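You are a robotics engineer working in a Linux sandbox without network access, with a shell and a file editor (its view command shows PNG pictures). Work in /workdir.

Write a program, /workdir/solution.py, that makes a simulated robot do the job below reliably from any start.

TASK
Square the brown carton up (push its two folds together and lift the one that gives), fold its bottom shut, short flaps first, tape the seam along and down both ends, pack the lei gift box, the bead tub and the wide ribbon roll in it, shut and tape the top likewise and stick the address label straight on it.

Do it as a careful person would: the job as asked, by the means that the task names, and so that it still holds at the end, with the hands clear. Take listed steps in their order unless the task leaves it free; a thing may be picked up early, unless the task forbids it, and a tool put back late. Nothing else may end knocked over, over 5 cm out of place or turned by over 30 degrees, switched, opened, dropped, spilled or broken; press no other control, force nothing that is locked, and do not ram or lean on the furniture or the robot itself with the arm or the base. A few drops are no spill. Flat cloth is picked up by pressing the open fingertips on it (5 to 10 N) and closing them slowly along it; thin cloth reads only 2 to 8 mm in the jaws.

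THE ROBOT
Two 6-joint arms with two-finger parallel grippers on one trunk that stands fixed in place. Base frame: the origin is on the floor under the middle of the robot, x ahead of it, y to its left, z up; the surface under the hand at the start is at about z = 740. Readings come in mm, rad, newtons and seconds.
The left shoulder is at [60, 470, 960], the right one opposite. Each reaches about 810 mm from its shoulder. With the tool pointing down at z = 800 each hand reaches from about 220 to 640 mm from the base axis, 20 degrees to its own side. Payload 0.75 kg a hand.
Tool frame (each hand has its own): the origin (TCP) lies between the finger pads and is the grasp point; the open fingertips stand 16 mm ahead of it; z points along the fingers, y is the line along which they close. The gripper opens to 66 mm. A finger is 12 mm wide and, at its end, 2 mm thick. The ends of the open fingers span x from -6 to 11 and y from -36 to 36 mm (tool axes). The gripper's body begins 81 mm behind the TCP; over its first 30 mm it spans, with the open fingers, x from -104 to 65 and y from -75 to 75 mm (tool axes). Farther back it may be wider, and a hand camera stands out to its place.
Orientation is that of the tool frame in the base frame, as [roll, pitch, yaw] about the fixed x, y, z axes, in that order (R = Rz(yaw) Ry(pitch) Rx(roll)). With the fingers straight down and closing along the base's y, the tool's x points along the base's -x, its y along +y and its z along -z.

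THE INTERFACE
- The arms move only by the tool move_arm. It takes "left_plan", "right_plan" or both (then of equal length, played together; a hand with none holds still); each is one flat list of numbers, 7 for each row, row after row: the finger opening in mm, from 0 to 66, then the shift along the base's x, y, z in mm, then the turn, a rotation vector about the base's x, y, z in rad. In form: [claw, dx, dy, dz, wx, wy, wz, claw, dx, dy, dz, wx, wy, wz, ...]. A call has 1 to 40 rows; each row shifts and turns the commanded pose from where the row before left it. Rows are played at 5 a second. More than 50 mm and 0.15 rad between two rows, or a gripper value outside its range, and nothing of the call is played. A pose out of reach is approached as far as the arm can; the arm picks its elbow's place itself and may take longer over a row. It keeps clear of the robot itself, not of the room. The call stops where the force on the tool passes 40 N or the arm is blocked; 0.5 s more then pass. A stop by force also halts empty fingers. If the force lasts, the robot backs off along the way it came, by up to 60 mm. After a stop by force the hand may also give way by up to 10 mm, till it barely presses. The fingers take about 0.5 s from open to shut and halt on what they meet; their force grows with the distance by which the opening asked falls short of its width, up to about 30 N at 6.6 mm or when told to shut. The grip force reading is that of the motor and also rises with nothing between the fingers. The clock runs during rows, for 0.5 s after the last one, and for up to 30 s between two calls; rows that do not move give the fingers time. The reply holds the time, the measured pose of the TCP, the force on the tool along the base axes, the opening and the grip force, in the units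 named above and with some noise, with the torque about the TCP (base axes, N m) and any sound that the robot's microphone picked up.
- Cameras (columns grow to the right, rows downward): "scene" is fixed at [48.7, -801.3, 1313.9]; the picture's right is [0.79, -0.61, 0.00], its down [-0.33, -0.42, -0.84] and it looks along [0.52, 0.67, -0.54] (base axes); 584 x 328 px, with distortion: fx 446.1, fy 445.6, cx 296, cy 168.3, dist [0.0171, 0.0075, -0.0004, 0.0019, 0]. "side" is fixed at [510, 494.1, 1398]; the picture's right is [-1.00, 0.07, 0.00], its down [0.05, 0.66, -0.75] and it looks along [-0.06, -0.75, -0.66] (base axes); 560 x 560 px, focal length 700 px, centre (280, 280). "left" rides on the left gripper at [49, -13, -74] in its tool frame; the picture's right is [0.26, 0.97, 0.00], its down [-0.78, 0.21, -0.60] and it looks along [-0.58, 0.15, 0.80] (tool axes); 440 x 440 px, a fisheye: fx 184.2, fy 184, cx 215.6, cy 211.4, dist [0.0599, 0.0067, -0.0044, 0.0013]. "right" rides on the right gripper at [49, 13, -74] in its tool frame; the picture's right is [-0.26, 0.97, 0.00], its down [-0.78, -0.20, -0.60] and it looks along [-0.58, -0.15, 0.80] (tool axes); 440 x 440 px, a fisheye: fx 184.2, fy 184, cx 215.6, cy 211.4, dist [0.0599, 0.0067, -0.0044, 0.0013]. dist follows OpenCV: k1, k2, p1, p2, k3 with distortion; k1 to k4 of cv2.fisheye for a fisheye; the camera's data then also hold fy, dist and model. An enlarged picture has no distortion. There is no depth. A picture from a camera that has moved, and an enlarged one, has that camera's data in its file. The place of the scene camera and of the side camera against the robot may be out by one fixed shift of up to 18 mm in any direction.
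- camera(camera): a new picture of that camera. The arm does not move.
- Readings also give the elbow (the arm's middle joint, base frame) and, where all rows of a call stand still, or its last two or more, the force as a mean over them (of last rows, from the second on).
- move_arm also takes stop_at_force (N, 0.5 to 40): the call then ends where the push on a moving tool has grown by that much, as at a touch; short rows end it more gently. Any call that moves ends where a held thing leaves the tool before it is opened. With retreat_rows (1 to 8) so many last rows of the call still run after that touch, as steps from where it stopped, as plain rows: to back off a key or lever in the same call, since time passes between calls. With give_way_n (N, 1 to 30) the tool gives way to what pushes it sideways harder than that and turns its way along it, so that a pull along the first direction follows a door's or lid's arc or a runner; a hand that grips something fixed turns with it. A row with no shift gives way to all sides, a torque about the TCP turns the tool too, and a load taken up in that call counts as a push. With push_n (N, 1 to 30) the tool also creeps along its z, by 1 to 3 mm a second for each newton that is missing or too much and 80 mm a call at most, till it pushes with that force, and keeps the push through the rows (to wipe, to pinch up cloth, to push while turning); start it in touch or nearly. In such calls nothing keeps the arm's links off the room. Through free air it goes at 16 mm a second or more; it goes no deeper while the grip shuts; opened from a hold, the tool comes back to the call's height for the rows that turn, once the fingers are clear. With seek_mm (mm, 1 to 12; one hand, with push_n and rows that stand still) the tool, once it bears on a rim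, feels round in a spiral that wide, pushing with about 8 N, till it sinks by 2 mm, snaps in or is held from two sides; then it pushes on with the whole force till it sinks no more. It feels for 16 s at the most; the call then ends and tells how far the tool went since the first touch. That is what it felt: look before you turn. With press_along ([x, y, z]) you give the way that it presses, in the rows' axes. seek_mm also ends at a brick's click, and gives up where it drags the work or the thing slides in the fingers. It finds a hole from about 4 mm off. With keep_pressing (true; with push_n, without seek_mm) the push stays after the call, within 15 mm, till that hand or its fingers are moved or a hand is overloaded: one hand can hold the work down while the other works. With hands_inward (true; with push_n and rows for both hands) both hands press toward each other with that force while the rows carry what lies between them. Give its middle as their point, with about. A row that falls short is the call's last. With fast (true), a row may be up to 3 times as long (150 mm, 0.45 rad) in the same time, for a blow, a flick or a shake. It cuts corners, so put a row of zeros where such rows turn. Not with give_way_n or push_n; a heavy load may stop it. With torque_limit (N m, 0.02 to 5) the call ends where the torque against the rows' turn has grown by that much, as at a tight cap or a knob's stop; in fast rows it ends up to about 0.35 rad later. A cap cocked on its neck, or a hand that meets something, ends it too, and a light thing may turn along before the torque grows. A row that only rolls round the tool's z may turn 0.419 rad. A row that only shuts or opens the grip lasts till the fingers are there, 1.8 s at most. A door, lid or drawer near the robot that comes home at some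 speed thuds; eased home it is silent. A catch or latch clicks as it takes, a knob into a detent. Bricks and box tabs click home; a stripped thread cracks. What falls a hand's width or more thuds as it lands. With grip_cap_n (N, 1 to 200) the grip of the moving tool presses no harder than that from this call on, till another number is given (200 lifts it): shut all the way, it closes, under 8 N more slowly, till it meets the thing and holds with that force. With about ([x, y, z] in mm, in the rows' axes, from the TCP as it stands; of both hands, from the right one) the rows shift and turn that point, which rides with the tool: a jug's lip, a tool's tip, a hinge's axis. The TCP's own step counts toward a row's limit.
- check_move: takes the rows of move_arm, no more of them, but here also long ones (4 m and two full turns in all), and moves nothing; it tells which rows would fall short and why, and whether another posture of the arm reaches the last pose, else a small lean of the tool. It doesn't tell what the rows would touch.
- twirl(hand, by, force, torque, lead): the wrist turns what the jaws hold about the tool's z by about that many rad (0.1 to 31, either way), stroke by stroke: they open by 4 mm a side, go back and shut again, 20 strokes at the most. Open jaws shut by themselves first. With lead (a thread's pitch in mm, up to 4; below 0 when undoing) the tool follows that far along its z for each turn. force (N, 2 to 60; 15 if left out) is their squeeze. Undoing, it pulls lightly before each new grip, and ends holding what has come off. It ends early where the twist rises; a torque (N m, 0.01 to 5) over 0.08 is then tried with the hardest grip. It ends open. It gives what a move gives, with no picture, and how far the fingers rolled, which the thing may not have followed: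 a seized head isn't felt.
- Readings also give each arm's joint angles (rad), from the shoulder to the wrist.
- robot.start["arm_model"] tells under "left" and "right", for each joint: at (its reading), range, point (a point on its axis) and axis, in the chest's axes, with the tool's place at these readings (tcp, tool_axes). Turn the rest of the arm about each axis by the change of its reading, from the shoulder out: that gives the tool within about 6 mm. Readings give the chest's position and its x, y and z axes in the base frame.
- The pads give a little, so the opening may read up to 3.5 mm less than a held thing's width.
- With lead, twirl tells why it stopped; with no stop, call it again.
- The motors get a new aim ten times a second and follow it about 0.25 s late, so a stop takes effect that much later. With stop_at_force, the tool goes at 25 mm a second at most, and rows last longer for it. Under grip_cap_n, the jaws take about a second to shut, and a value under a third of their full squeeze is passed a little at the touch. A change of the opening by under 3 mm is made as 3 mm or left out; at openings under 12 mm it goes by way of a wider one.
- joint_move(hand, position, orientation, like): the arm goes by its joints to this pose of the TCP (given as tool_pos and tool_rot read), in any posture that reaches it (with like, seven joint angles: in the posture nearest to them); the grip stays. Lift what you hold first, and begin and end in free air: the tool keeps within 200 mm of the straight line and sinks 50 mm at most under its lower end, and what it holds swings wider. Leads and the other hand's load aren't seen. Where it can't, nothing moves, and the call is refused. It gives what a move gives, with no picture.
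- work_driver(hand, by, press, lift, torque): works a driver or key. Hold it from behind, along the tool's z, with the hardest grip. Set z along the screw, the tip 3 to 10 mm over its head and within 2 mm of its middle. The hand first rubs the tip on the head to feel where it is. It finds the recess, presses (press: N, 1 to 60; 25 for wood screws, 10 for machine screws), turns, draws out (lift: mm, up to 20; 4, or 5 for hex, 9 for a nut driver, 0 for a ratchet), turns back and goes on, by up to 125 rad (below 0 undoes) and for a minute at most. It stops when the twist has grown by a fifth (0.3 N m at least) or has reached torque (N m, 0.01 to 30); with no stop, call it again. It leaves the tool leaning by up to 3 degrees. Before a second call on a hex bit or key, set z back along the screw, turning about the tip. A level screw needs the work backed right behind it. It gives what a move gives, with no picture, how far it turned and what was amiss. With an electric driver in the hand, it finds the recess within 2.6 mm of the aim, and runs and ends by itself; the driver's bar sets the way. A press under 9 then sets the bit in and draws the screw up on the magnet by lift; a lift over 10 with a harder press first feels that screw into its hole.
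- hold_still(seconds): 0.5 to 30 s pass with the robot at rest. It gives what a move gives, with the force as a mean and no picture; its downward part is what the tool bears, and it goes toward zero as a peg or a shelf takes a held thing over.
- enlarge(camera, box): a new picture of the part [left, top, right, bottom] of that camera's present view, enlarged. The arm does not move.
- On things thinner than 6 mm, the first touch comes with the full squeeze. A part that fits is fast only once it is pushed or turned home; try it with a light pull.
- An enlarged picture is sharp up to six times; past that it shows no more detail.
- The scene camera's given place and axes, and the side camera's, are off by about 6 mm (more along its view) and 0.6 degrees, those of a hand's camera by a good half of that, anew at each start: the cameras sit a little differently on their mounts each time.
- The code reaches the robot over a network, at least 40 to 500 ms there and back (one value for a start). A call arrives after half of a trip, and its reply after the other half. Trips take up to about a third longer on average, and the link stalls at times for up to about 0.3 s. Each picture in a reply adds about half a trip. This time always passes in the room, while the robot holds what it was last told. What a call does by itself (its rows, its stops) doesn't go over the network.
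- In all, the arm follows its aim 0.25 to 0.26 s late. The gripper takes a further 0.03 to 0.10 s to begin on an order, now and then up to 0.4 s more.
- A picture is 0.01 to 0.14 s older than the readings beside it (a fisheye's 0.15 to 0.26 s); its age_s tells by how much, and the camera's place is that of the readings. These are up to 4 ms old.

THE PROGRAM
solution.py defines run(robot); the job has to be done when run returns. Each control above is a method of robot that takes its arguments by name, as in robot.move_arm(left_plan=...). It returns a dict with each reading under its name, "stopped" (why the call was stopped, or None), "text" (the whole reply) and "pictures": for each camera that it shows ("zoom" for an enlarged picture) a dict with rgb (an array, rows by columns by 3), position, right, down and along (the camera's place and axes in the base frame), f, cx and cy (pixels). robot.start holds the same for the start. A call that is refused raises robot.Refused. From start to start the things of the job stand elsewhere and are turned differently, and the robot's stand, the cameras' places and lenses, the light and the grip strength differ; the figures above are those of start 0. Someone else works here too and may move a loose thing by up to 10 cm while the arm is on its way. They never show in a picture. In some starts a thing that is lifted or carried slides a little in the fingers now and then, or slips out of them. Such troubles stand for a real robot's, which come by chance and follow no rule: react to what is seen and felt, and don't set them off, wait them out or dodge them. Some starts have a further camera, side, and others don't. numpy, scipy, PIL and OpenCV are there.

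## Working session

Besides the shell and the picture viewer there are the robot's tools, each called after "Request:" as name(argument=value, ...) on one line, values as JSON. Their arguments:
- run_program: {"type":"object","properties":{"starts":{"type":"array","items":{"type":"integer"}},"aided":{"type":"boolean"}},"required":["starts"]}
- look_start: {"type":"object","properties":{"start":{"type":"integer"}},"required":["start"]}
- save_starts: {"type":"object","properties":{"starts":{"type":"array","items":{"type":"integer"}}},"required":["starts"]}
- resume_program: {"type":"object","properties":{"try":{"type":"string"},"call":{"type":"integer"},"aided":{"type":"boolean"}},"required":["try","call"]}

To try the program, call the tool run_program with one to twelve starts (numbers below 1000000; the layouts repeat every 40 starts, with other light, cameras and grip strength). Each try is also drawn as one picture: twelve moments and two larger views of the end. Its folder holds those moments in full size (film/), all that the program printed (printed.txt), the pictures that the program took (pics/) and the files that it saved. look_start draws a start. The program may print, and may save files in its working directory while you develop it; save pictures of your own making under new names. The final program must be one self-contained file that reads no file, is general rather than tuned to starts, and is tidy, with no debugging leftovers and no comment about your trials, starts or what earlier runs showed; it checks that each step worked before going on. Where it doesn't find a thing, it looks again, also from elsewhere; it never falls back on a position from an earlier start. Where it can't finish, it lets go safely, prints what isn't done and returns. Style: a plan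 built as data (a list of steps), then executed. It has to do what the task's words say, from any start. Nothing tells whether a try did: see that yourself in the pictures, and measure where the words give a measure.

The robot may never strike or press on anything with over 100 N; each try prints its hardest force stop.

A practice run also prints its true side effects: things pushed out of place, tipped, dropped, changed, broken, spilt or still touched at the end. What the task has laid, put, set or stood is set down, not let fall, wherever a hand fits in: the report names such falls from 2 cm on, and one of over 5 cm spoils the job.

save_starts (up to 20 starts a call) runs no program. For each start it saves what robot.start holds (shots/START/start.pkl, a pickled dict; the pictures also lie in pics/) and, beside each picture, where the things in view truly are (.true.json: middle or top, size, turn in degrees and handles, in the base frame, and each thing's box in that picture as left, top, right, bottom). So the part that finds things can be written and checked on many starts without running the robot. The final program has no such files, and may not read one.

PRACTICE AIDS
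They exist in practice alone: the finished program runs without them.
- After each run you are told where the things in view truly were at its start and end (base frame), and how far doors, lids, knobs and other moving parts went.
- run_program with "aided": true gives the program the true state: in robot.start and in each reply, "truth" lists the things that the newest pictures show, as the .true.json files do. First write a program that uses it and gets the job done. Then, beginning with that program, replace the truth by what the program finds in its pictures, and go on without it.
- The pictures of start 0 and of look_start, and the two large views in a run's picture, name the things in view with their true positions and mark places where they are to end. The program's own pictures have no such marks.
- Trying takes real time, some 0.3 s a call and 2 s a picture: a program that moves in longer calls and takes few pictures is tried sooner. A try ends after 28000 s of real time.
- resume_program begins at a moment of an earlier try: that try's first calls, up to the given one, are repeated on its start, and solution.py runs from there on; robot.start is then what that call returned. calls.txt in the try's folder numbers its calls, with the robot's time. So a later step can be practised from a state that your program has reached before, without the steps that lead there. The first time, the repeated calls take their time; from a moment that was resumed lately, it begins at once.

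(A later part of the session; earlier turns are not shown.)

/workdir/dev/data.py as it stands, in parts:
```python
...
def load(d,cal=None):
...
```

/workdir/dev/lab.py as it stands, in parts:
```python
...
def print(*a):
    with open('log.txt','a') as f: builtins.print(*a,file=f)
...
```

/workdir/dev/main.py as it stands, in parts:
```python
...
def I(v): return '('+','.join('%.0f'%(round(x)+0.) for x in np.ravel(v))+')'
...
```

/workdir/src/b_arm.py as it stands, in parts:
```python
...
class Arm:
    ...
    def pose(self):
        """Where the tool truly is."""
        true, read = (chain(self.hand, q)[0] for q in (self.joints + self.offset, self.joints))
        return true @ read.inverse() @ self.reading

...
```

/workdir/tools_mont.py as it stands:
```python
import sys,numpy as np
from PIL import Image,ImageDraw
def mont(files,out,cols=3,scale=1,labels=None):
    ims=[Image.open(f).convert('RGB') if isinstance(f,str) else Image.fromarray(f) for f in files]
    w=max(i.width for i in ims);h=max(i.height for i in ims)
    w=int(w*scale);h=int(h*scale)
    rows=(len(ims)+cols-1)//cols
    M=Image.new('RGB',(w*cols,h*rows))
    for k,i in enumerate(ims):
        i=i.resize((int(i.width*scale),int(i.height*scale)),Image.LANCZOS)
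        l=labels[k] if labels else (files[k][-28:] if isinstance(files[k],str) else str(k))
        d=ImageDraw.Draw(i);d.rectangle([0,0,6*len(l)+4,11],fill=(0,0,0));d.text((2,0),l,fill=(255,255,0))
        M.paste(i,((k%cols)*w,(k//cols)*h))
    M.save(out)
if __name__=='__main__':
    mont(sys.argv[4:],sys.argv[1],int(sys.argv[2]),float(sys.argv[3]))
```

Request:
run_program(starts=[20,6,10], aided=true)

```text
start 20: the program ran to its end; ended at 457 s after 205 calls; force stops 0; side effects: none; picture: runs/110_start20/film.png
truly, at the start (base frame, mm): brown carton middle [377.0, -53.0, 742.0], turned -80.0 degrees; lei gift box middle [338.0, 321.0, 763.0], turned 10.0 degrees; brown carton inside top [333.0, -61.0, 818.0], turned -80.0 degrees; bead tub middle [307.0, 241.0, 767.0], turned 8.0 degrees; wide ribbon roll middle [388.0, 253.0, 764.0], turned -2.0 degrees; address label middle [502.0, 163.0, 815.0], turned -86.0 degrees; order tray middle [344.0, 282.0, 746.0], turned 8.0 degrees; brown carton left bottom flap middle [287.0, -33.0, 748.0], turned to 0.0 degrees (shut 90.0, open 0.0); brown carton front bottom flap middle [289.0, -68.0, 742.0], turned to 0.0 degrees (shut 90.0, open 0.0); brown carton left wall middle [371.0, -18.0, 748.0], turned to 2.0 degrees (shut 90.0, open 0.0); brown carton back bottom flap middle [315.0, -216.0, 751.0], turned to 0.0 degrees (shut 90.0, open 0.0); brown carton back wall middle [402.0, -201.0, 751.0], turned to 178.0 degrees (shut 90.0, open 0.0); label feeder middle [527.0, 165.0, 777.0], turned -86.0 degrees; brown carton left top flap middle [454.0, -4.0, 748.0], turned to 0.0 degrees (shut 90.0, open 0.0); brown carton front top flap middle [464.0, -38.0, 742.0], turned to 0.0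 degrees (shut 90.0, open 0.0); brown carton right bottom flap middle [324.0, -250.0, 744.0], turned to -0.0 degrees (shut 90.0, open 0.0)
truly, at the end (base frame, mm): brown carton middle [499.0, -133.0, 866.0], turned -76.0 degrees; lei gift box middle [338.0, 321.0, 763.0], turned 10.0 degrees; brown carton inside top [424.0, -152.0, 822.0], turned -76.0 degrees; bead tub middle [307.0, 241.0, 767.0], turned 8.0 degrees; wide ribbon roll middle [388.0, 253.0, 764.0], turned -2.0 degrees; address label middle [502.0, 163.0, 815.0], turned -86.0 degrees; brown carton right wall middle [452.0, -265.0, 866.0], turned to 86.5 degrees (shut 90.0, open 0.0); brown carton left wall middle [399.0, -47.0, 866.0], turned to 86.5 degrees (shut 90.0, open 0.0); brown carton right top flap middle [452.0, -265.0, 951.0], turned to -0.1 degrees (shut 90.0, open 0.0); brown carton left top flap middle [399.0, -47.0, 951.0], turned to 0.0 degrees (shut 90.0, open 0.0); brown carton right bottom flap middle [452.0, -266.0, 782.0], turned to -1.5 degrees (shut 90.0, open 0.0); brown carton left bottom flap middle [399.0, -48.0, 782.0], turned to 1.2 degrees (shut 90.0, open 0.0); brown carton back wall middle [352.0, -178.0, 866.0], turned to 93.5 degrees (shut 90.0, open 0.0); brown carton back top flap middle [352.0, -178.0, 955.0], turned to 0.5 degrees (shut 90.0, open 0.0); brown carton back bottom flap middle [351.0, -178.0, 778.0], turned to -0.7 degrees (shut 90.0, open 0.0); brown carton front top flap middle [498.0, -134.0, 955.0], turned to 0.9 degrees (shut 90.0, open 0.0)
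truly, parts that move: brown carton left bottom flap turns from 90 (shut) to 0 (open) degrees: 0 at the start, 0 to 7.9 on the way, 1.2 at the end; brown carton front bottom flap turns from 90 (shut) to 0 (open) degrees: 0 at the start, -3 to 0.7 on the way, 0.6 at the end; brown carton left wall turns from 90 (shut) to 0 (open) degrees: 2 at the start, 2 to 128.6 on the way, 86.5 at the end; brown carton back bottom flap turns from 90 (shut) to 0 (open) degrees: 0 at the start, -7.3 to 0 on the way, -0.7 at the end; brown carton back wall turns from 90 (shut) to 0 (open) degrees: 178 at the start, 51.4 to 178 on the way, 93.5 at the end; brown carton left top flap turns from 90 (shut) to 0 (open) degrees: 0 at the start, 0 to 0 on the way, 0 at the end; brown carton front top flap turns from 90 (shut) to 0 (open) degrees: 0 at the start, 0 to 0.9 on the way, 0.9 at the end; brown carton right bottom flap turns from 90 (shut) to 0 (open) degrees: -0 at the start, -1.5 to 14.1 on the way, -1.5 at the end

start 6: the program ran to its end; ended at 454 s after 204 calls; force stops 1, the hardest at 40 N; side effects: order carton front bottom is still touched; picture: runs/110_start6/film.png
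truly, at the start (base frame, mm): brown carton middle [473.0, -192.0, 742.0], turned -89.0 degrees; lei gift box middle [387.0, 115.0, 763.0], turned 5.0 degrees; brown carton inside top [428.0, -192.0, 818.0], turned -89.0 degrees; bead tub middle [348.0, 38.0, 767.0], turned 3.0 degrees; wide ribbon roll middle [430.0, 42.0, 764.0], turned -7.0 degrees; address label middle [549.0, 78.0, 815.0], turned -95.0 degrees; brown carton back bottom flap middle [386.0, -343.0, 751.0], turned to 0.0 degrees (shut 90.0, open 0.0); brown carton front bottom flap middle [384.0, -193.0, 742.0], turned to 0.0 degrees (shut 90.0, open 0.0); brown carton right bottom flap middle [390.0, -378.0, 744.0], turned to -0.0 degrees (shut 90.0, open 0.0); brown carton left bottom flap middle [388.0, -158.0, 748.0], turned to 0.0 degrees (shut 90.0, open 0.0); brown carton back wall middle [475.0, -342.0, 751.0], turned to 178.0 degrees (shut 90.0, open 0.0); brown carton right wall middle [475.0, -377.0, 744.0], turned to 2.0 degrees (shut 90.0, open 0.0); brown carton left wall middle [473.0, -157.0, 748.0], turned to 2.0 degrees (shut 90.0, open 0.0); order tray middle [389.0, 75.0, 746.0], turned 3.0 degrees; brown carton back top flap middle [564.0, -341.0, 751.0], turned to 0.0 degrees (shut 90.0, open 0.0); brown carton front top flap middle [562.0, -191.0, 742.0], turned to 0.0 degrees (shut 90.0, open 0.0)
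truly, at the end (base frame, mm): brown carton middle [441.0, -20.0, 906.0], turned -61.0 degrees; lei gift box middle [370.0, 139.0, 763.0], turned 8.0 degrees; brown carton inside top [486.0, 9.0, 976.0], turned -61.0 degrees; bead tub middle [345.0, 48.0, 767.0], turned 8.0 degrees; wide ribbon roll middle [407.0, 92.0, 764.0], turned 16.0 degrees; address label middle [549.0, 78.0, 815.0], turned -95.0 degrees; brown carton front bottom flap middle [409.0, -33.0, 988.0], turned to 0.0 degrees (shut 90.0, open 0.0); brown carton left bottom flap middle [424.0, 87.0, 1008.0], turned to 1.4 degrees (shut 90.0, open 0.0); brown carton back bottom flap middle [544.0, 13.0, 1047.0], turned to -1.3 degrees (shut 90.0, open 0.0); brown carton right bottom flap middle [532.0, -107.0, 1020.0], turned to 1.4 degrees (shut 90.0, open 0.0); brown carton left wall middle [454.0, 100.0, 930.0], turned to 78.8 degrees (shut 90.0, open 0.0); brown carton back wall middle [576.0, 25.0, 965.0], turned to 101.2 degrees (shut 90.0, open 0.0); brown carton right wall middle [562.0, -95.0, 941.0], turned to 78.8 degrees (shut 90.0, open 0.0); brown carton front top flap middle [473.0, -7.0, 824.0], turned to 0.2 degrees (shut 90.0, open 0.0); brown carton left top flap middle [485.0, 112.0, 851.0], turned to 1.3 degrees (shut 90.0, open 0.0); brown carton back top flap middle [607.0, 38.0, 883.0], turned to 0.5 degrees (shut 90.0, open 0.0)
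truly, parts that move: brown carton back bottom flap turns from 90 (shut) to 0 (open) degrees: 0 at the start, -8.1 to 0 on the way, -1.3 at the end; brown carton front bottom flap turns from 90 (shut) to 0 (open) degrees: 0 at the start, -5 to 0.9 on the way, 0 at the end; brown carton right bottom flap turns from 90 (shut) to 0 (open) degrees: -0 at the start, -0 to 14.3 on the way, 1.4 at the end; brown carton left bottom flap turns from 90 (shut) to 0 (open) degrees: 0 at the start, 0 to 7 on the way, 1.4 at the end; brown carton back wall turns from 90 (shut) to 0 (open) degrees: 178 at the start, 49 to 178 on the way, 101.2 at the end; brown carton right wall turns from 90 (shut) to 0 (open) degrees: 2 at the start, 2 to 131 on the way, 78.8 at the end; brown carton left wall turns from 90 (shut) to 0 (open) degrees: 2 at the start, 2 to 131 on the way, 78.8 at the end; brown carton back top flap turns from 90 (shut) to 0 (open) degrees: 0 at the start, 0 to 0.5 on the way, 0.5 at the end
square the carton up: a move ended early: stopped in row 15 (right hand): the force on the tool passed its limit at 40 N (the readings are from after the stop); the commanded pose is now the measured one

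start 10: the program ran to its end; ended at 536 s after 220 calls; force stops 0; side effects: none; picture: runs/110_start10/film.png
truly, at the start (base frame, mm): brown carton middle [349.0, -134.0, 742.0], turned -63.0 degrees; lei gift box middle [300.0, 196.0, 763.0], turned 84.0 degrees; brown carton inside top [310.0, -154.0, 818.0], turned -63.0 degrees; bead tub middle [368.0, 143.0, 767.0], turned 82.0 degrees; wide ribbon roll middle [380.0, 224.0, 764.0], turned 72.0 degrees; address label middle [524.0, 61.0, 815.0], turned -104.0 degrees; brown carton left bottom flap middle [258.0, -142.0, 748.0], turned to 0.0 degrees (shut 90.0, open 0.0); brown carton left wall middle [333.0, -103.0, 748.0], turned to 2.0 degrees (shut 90.0, open 0.0); brown carton front bottom flap middle [270.0, -175.0, 742.0], turned to 0.0 degrees (shut 90.0, open 0.0); order tray middle [340.0, 190.0, 746.0], turned 82.0 degrees; brown carton back bottom flap middle [340.0, -308.0, 751.0], turned to 0.0 degrees (shut 90.0, open 0.0); brown carton left top flap middle [408.0, -63.0, 748.0], turned to 0.0 degrees (shut 90.0, open 0.0); brown carton back wall middle [418.0, -267.0, 751.0], turned to 178.0 degrees (shut 90.0, open 0.0); brown carton front top flap middle [428.0, -93.0, 742.0], turned to 0.0 degrees (shut 90.0, open 0.0); brown carton right bottom flap middle [359.0, -337.0, 744.0], turned to -0.0 degrees (shut 90.0, open 0.0); brown carton right wall middle [435.0, -298.0, 744.0], turned to 2.0 degrees (shut 90.0, open 0.0)
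truly, at the end (base frame, mm): brown carton middle [451.0, -119.0, 866.0], turned -70.0 degrees; lei gift box middle [300.0, 196.0, 763.0], turned 84.0 degrees; brown carton inside top [378.0, -145.0, 822.0], turned -70.0 degrees; bead tub middle [368.0, 143.0, 767.0], turned 82.0 degrees; wide ribbon roll middle [380.0, 224.0, 764.0], turned 72.0 degrees; address label middle [525.0, 61.0, 815.0], turned -104.0 degrees; brown carton right wall middle [418.0, -253.0, 866.0], turned to 87.6 degrees (shut 90.0, open 0.0); brown carton left wall middle [341.0, -43.0, 866.0], turned to 87.6 degrees (shut 90.0, open 0.0); brown carton right top flap middle [418.0, -253.0, 951.0], turned to -0.0 degrees (shut 90.0, open 0.0); brown carton right bottom flap middle [418.0, -252.0, 782.0], turned to 1.3 degrees (shut 90.0, open 0.0); brown carton left bottom flap middle [341.0, -44.0, 782.0], turned to 1.2 degrees (shut 90.0, open 0.0); brown carton left top flap middle [341.0, -44.0, 951.0], turned to 1.3 degrees (shut 90.0, open 0.0); brown carton back wall middle [309.0, -178.0, 866.0], turned to 92.4 degrees (shut 90.0, open 0.0); brown carton back bottom flap middle [309.0, -178.0, 778.0], turned to -0.0 degrees (shut 90.0, open 0.0); brown carton back top flap middle [309.0, -178.0, 955.0], turned to 0.4 degrees (shut 90.0, open 0.0); brown carton front top flap middle [450.0, -119.0, 955.0], turned to 0.1 degrees (shut 90.0, open 0.0)
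truly, parts that move: brown carton left bottom flap turns from 90 (shut) to 0 (open) degrees: 0 at the start, 0 to 9.3 on the way, 1.2 at the end; brown carton left wall turns from 90 (shut) to 0 (open) degrees: 2 at the start, 2 to 131.7 on the way, 87.6 at the end; brown carton front bottom flap turns from 90 (shut) to 0 (open) degrees: 0 at the start, -7.1 to 0.4 on the way, 0.4 at the end; brown carton back bottom flap turns from 90 (shut) to 0 (open) degrees: 0 at the start, -7.1 to 0 on the way, -0 at the end; brown carton left top flap turns from 90 (shut) to 0 (open) degrees: 0 at the start, 0 to 1.3 on the way, 1.3 at the end; brown carton back wall turns from 90 (shut) to 0 (open) degrees: 178 at the start, 48.3 to 178 on the way, 92.4 at the end; brown carton front top flap turns from 90 (shut) to 0 (open) degrees: 0 at the start, -1.6 to 1.2 on the way, 0.1 at the end; brown carton right bottom flap turns from 90 (shut) to 0 (open) degrees: -0 at the start, -0 to 15.1 on the way, 1.3 at the end
```

```bash
cd /workdir && cat > logs.sh <<'E'
#!/bin/bash
# logs.sh RUN [grep -v pattern]
for d in runs/$1*; do echo "## $d"; grep -Ev "${2:-^$}" $d/log.txt | sed -E 's/ +/ /g;s/ [BT]\([0?,]*\)//g' | cut -c1-230; done; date
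E
chmod +x logs.sh; ./logs.sh 110 'spot.*,0\)'
```

```text
## runs/110_start10
0 == 0 find the things t0 00:47
97 carton (382,-201) (-63) q0.97 None
97 gun (406,-612) (2) q0.94 err(-2,0,0,0,0)
97 label (524,58) (-14) q0.75 err(0,-3,0,0,0)
97 gift box (299,195) (-97) q0.88 err(-1,-1,0,-1,0)
97 bead tub (368,142) (0) q0.70 err(0,-1,0,0,0)
97 ribbon roll (378,222) (0) q0.68 err(-2,-2,0,0,0)
97 == 1 make room beside the carton t218 00:51
101 gun (407,-613) (1) q0.94 err(-1,-1,0,-1,0)
110 gun (418,-678) (2) q0.94 err(-1,-1,0,0,0)
110 == 2 square the carton up t255 00:52
114 find (383,-202,-63) a2 (0,0,0,0) q0.99 err(-1,-1,0,0) a(2)
114 spot bring (430,-230,-106,1) s5.8 7s
114 tight drag_plan left (28,130,75,36,0) 1 (21,21,-2,9)
120 appr (382,-201,-63) a3 (0,0,0,0) q0.99 err(0,0,0,0) a(2)
127 find (434,-228,-97) a2 (0,0,0,0) q0.99 err(0,-1,0,-1) a(2)
127 spot bring (450,-230,-106,1) s6.0 10s
133 appr (433,-229,-97) a3 (0,0,0,0) q0.99 err(-1,-3,0,-1) a(2)
140 find (454,-229,-102) a2 (0,0,0,0) q0.99 err(-1,-2,0,-1) a(2)
146 appr (455,-229,-102) a3 (0,0,0,0) q0.99 err(0,-1,0,-1) a(2)
153 pin 1.1 0.8 5 2.7 2.8
160 see B(-3,15,-7,9) T(0,0,1,?)
166 find (460,-220,-101) a21 (0,0,0,0) q0.97 err(1,-2,0,0) a(21) B(0,3,-2,2)
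166 tight inside_plan left (110,70,52,50) 1 (55,16,2,1)
172 appr (461,-219,-100) a22 (0,0,0,0) q0.97 err(1,0,0,1) a(21) B(0,3,-2,2)
176 see B(-6,11,-1,1) T(0,0,-2,?)
183 find (471,-167,-104) a86 (0,0,0,0) q0.97 err(0,-2,0,0) a(86) B(0,4,-1,1) T(0,0,?,1)
183 == 3 stand it bottom up t445 00:56
187 find (472,-167,-104) a86 (0,0,0,0) q0.97 err(1,-2,0,0) a(86) B(0,4,-1,1) T(0,0,?,1)
187 spot bring (380,-150,-80,1) s1.7 3s
187 tight slide_plan right (44,-40,50,180) -1 (307,12,13,-1)
196 appr (474,-165,-106) a86 (0,0,0,0) q0.95 err(3,0,0,-2) a(86) B(0,4,-1,1)
208 find (380,-153,-81) a85 (0,0,0,0) q0.97 err(-1,-4,0,-1) a(84) B(0,1,-1,1) T(0,0,?,1)
208 spot carry (380,-150,-68) s1.2 8s
216 appr (378,-153,-81) a84 (0,0,0,0) q0.99 err(-3,-2,0,-1) a(84) B(?,1,-1,1) T(0,0,0,1)
219 see B(?,1,-1,1) T(0,0,0,1)
220 END t536 00:57
## runs/110_start20
0 == 0 find the things t0 00:47
97 carton (395,-124) (-80) q0.96 None
97 gun (408,-436) (-20) q0.94 err(7,1,0,1,0)
97 label (505,163) (5) q0.79 err(3,0,0,1,0)
97 gift box (341,320) (-169) q0.89 err(3,-1,0,1,0)
97 bead tub (310,239) (0) q0.71 err(3,-2,0,0,0)
97 ribbon roll (394,252) (0) q0.61 err(6,-1,0,0,0)
97 == 1 make room beside the carton t195 00:51
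101 gun (407,-435) (-20) q0.94 err(6,2,0,1,0)
110 gun (422,-679) (1) q0.94 err(7,2,0,1,0)
110 == 2 square the carton up t232 00:51
114 find (396,-127,-80) a2 (0,0,0,0) q0.98 err(6,0,0,0) a(2)
114 spot bring (450,-150,-98,1) s1.3 15s
120 appr (395,-128,-80) a2 (0,0,0,0) q0.99 err(5,-1,0,0) a(2)
127 find (451,-146,-99) a2 (0,0,0,0) q0.97 err(7,0,0,0) a(2)
133 appr (449,-148,-99) a2 (0,0,0,0) q0.98 err(5,-2,0,0) a(2)
140 pin -2.9 -2.8 5 3.8 2.9
147 see B(-3,14,-7,8) T(0,0,1,?)
153 find (456,-138,-98) a18 (0,0,0,0) q0.97 err(6,-1,0,0) a(20) B(0,1,-1,1)
153 tight inside_plan left (110,70,52,50) 1 (122,17,13,0)
159 appr (455,-137,-97) a20 (0,0,0,0) q0.96 err(5,-1,0,1) a(20) B(0,1,-1,1)
163 see B(-1,4,-1,1) T(0,0,1,?)
170 find (470,-78,-99) a82 (0,0,0,0) q0.95 err(6,-2,0,1) a(82) B(1,1,-1,1)
170 == 3 stand it bottom up t378 00:55
174 find (471,-78,-99) a81 (0,0,0,0) q0.95 err(7,0,0,1) a(82) B(1,1,-1,1)
174 spot bring (440,-100,-80,1) s0.3 3s
182 appr (471,-76,-100) a83 (0,0,0,0) q0.95 err(7,0,0,0) a(82) B(1,1,-1,1)
194 find (445,-106,-82) a79 (0,0,0,0) q0.96 err(7,-2,0,0) a(78) B(1,-2,-1,1)
194 spot carry (430,-160,-74) s1.5 12s
201 appr (446,-106,-82) a77 (0,0,0,0) q0.97 err(8,1,0,0) a(78) B(?,-2,-1,1)
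204 see B(?,-2,-1,1) T(0,0,1,0)
205 END t457 00:56
## runs/110_start6
0 == 0 find the things t0 00:47
97 carton (469,-268) (-89) q0.97 None
97 gun (448,-534) (-11) q0.95 err(-4,0,0,1,0)
97 label (543,78) (-4) q0.72 err(-6,0,0,1,0)
97 gift box (381,115) (-175) q0.82 err(-6,0,0,0,0)
97 bead tub (343,37) (0) q0.74 err(-5,-1,0,0,0)
97 ribbon roll (426,42) (0) q0.71 err(-4,0,0,0,0)
97 == 1 make room beside the carton t208 00:51
101 gun (449,-534) (-11) q0.96 err(-3,0,0,1,0)
109 gun (447,-680) (1) q0.96 err(-4,1,0,0,0)
109 == 2 square the carton up t244 00:52
113 find (470,-268,-89) a2 (0,0,0,0) q0.99 err(-4,-1,0,0) a(2)
113 spot bring (450,-230,-106,1) s3.7 9s
113 tight drag_plan left (28,35,30,24,0) 1 (20,24,0,9)
119 appr (469,-269,-90) a2 (0,0,0,0) q0.99 err(-5,-2,0,-1) a(2)
126 find (451,-227,-106) a2 (0,0,0,0) q0.99 err(-4,-1,0,0) a(2)
131 appr (450,-228,-106) a2 (0,0,0,0) q0.99 err(-5,-1,0,0) a(2)
138 pin 2.3 -0.9 5 2.7 2.9
142 STOP stopped in row 15 (right hand): the force on the tool passed its limit at 40 N (the readings are from after th
143 TROUBLE a move ended early: stopped in row 15 (right hand): the force on the tool passed its limit at 40 N (the readings are from after the stop); the commanded pose is now the measured one ['square:351', 'prise:322', 'move:19
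151 find (452,-222,-107) a2 (0,0,0,0) q0.99 err(-4,0,0,0) a(2)
157 appr (451,-223,-108) a2 (0,0,0,0) q0.99 err(-4,-1,0,-1) a(2)
164 pin 2.2 -0.7 5 2.9 2.9
171 see B(-3,14,-8,7)
177 find (460,-211,-107) a19 (0,0,0,0) q0.98 err(-4,-1,0,0) a(19) B(0,1,-1,1)
177 tight inside_plan left (110,70,52,70) 1 (79,9,6,1)
183 appr (459,-212,-107) a20 (0,0,0,0) q0.99 err(-4,-1,0,0) a(19) B(0,1,-1,1)
187 see B(-3,7,-1,2) T(?,0,1,?)
194 find (482,0,-102) a75 (0,0,0,0) q0.64 err(45,33,-30,-40) a(62) B(-5,1,-1,1) T(0,?,0,4)
198 find (539,127,-98) a89 (0,0,0,0) q0.70 err(125,193,-22,-60) a(77) B(-4,1,-1,1) T(0,?,0,1)
203 find (477,9,-109) a71 (0,0,0,0) q0.60 err(28,7,-19,-48) a(79) B(0,1,-1,1) T(0,?,0,1)
203 TROUBLE the carton does not look as it should ['square:355', 'find_carton:291'] 
204 ABORT
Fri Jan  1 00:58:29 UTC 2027
```

```bash
cd /workdir && d=runs/110_start6; ls $d | tr '\n' ' '; python3 tools_mont.py tmp/m.png 2 0.9 $d/p0143.png $d/p0187.png $d/p0204.png $d/film/$(ls $d/film | tail -2 | head -1); cat > dev/trk.py <<'E'
"""trk.py RUN a b : tool pose error (true estimate - aim), forces"""
from main import *
def track(run):
    f=open(f'/workdir/runs/{run}/track.pkl','rb')
    while True:
        try: yield pickle.load(f)
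        except EOFError: return
if __name__=='__main__':
  for n,name,r,A in track(sys.argv[1]):
    if int(sys.argv[2])<=n<=int(sys.argv[3]):
        o=[]
        for h in HANDS:
            if len(sys.argv)>4 and sys.argv[4]!=h[0]: continue
            a=Arm(h,r); a.offset=A[h][3]; o.append(h[0]+I(a.pose(TIP))+' e'+I(a.pose(TIP)-A[h][0](TIP))+' F'+I(a.force)+' w%.0f'%a.width+(' q'+I(np.degrees(a.joints))+' z'+I(100*a.pose.R[:,2]) if len(sys.argv)>4 else ''))
        print(n,name[:4],*o)
E
python3 dev/trk.py 110_start6 140 142 r; python3 dev/trk.py 110_start6 166 170 r;  python3 dev/trk.py 110_start6 179 193
```

```text
calls.txt ck_109.pkl ck_97.pkl f0097.jpg f0097.pkl f0101.jpg f0101.pkl f0109.jpg f0109.pkl f0113.jpg f0113.pkl f0119.jpg f0119.pkl f0126.jpg f0126.pkl f0131.jpg f0131.pkl f0151.jpg f0151.pkl f0157.jpg f0157.pkl f0177.jpg f0177.pkl f0183.jpg f0183.pkl f0194.jpg f0194.pkl f0198.jpg f0198.pkl f0203.jpg f0203.pkl film film.png log.txt p0144.png p0171.png p0187.png p0204.png pics printed.txt solution.py track.pkl 140 move r(298,-377,811) e(2,0,2) F(2,0,-2) w50 q(-18,11,152,75,48,-69) z(21,71,-67)
141 move r(295,-377,769) e(-1,0,1) F(-1,0,2) w50 q(-18,23,152,85,46,-84) z(21,71,-67)
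142 move r(308,-362,761) e(2,-17,2) F(0,1,1) w50 q(-13,26,151,93,45,-86) z(24,70,-67)
166 move r(295,-368,813) e(1,1,3) F(2,-2,-2) w50 q(-16,10,154,78,47,-70) z(23,71,-67)
167 move r(294,-368,770) e(0,2,2) F(-2,0,1) w50 q(-16,23,153,89,46,-85) z(22,71,-66)
168 move r(304,-341,760) e(-1,-3,1) F(-5,-6,7) w50 q(-7,25,152,99,45,-86) z(23,70,-67)
169 move r(332,-277,880) e(4,-14,-6) F(-1,-13,-8) w52 q(11,-4,146,78,37,-34) z(24,68,-69)
170 move r(332,-277,880) e(5,-13,-5) F(-1,-13,-8) w53 q(11,-4,145,78,37,-34) z(24,68,-69)
179 move l(349,-104,868) e(2,0,0) F(2,-5,-2) w0 r(298,-373,808) e(-1,1,0) F(0,1,1) w50
180 move l(347,-104,868) e(-1,0,0) F(1,-6,-2) w0 r(298,-374,807) e(-1,1,0) F(-1,0,2) w50
181 hold l(347,-103,868) e(-1,0,0) F(2,-5,-2) w0 r(298,-374,807) e(-1,0,0) F(-1,0,1) w50
184 move l(366,-108,749) e(-4,2,-1) F(-1,3,2) w0 r(302,-364,791) e(-1,1,0) F(-1,-1,2) w50
185 move l(366,-108,746) e(-5,3,1) F(1,-4,13) w0 r(302,-364,790) e(0,1,0) F(-2,-1,2) w50
186 move l(363,-109,747) e(-7,1,1) F(1,-4,14) w0 r(371,-119,865) e(-5,1,-1) F(-11,-11,10) w50
188 hold l(363,-110,748) e(-7,1,2) F(0,-1,15) w0 r(372,-116,865) e(-4,4,-2) F(-6,-6,5) w50
189 move l(363,-109,746) e(-7,1,1) F(1,-2,14) w0 r(317,-314,901) e(0,1,-1) F(2,1,-2) w50
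190 move l(346,-103,865) e(-1,1,-3) F(2,-5,-4) w0 r(317,-314,902) e(0,1,-1) F(1,2,-2) w50
191 move l(394,-36,1021) e(-4,-5,-3) F(0,-1,-3) w66 r(367,-235,1022) e(2,2,-2) F(0,0,-1) w66
192 hold l(394,-35,1022) e(-4,-4,-2) F(0,-1,-3) w66 r(367,-235,1023) e(2,2,-1) F(0,0,-2) w66Traceback (most recent call last):
  File "/workdir/tools_mont.py", line 16, in <module>
    mont(sys.argv[4:],sys.argv[1],int(sys.argv[2]),float(sys.argv[3]))
    ~~~~^^^^^^^^^^^^^^^^^^^^^^^^^^^^^^^^^^^^^^^^^^^^^^^^^^^^^^^^^^^^^^
  File "/workdir/tools_mont.py", line 4, in mont
    ims=[Image.open(f).convert('RGB') if isinstance(f,str) else Image.fromarray(f) for f in files]
         ~~~~~~~~~~^^^
    fp = builtins.open(filename, "rb")
FileNotFoundError: [Errno 2] No such file or directory: 'runs/110_start6/p0143.png'
```

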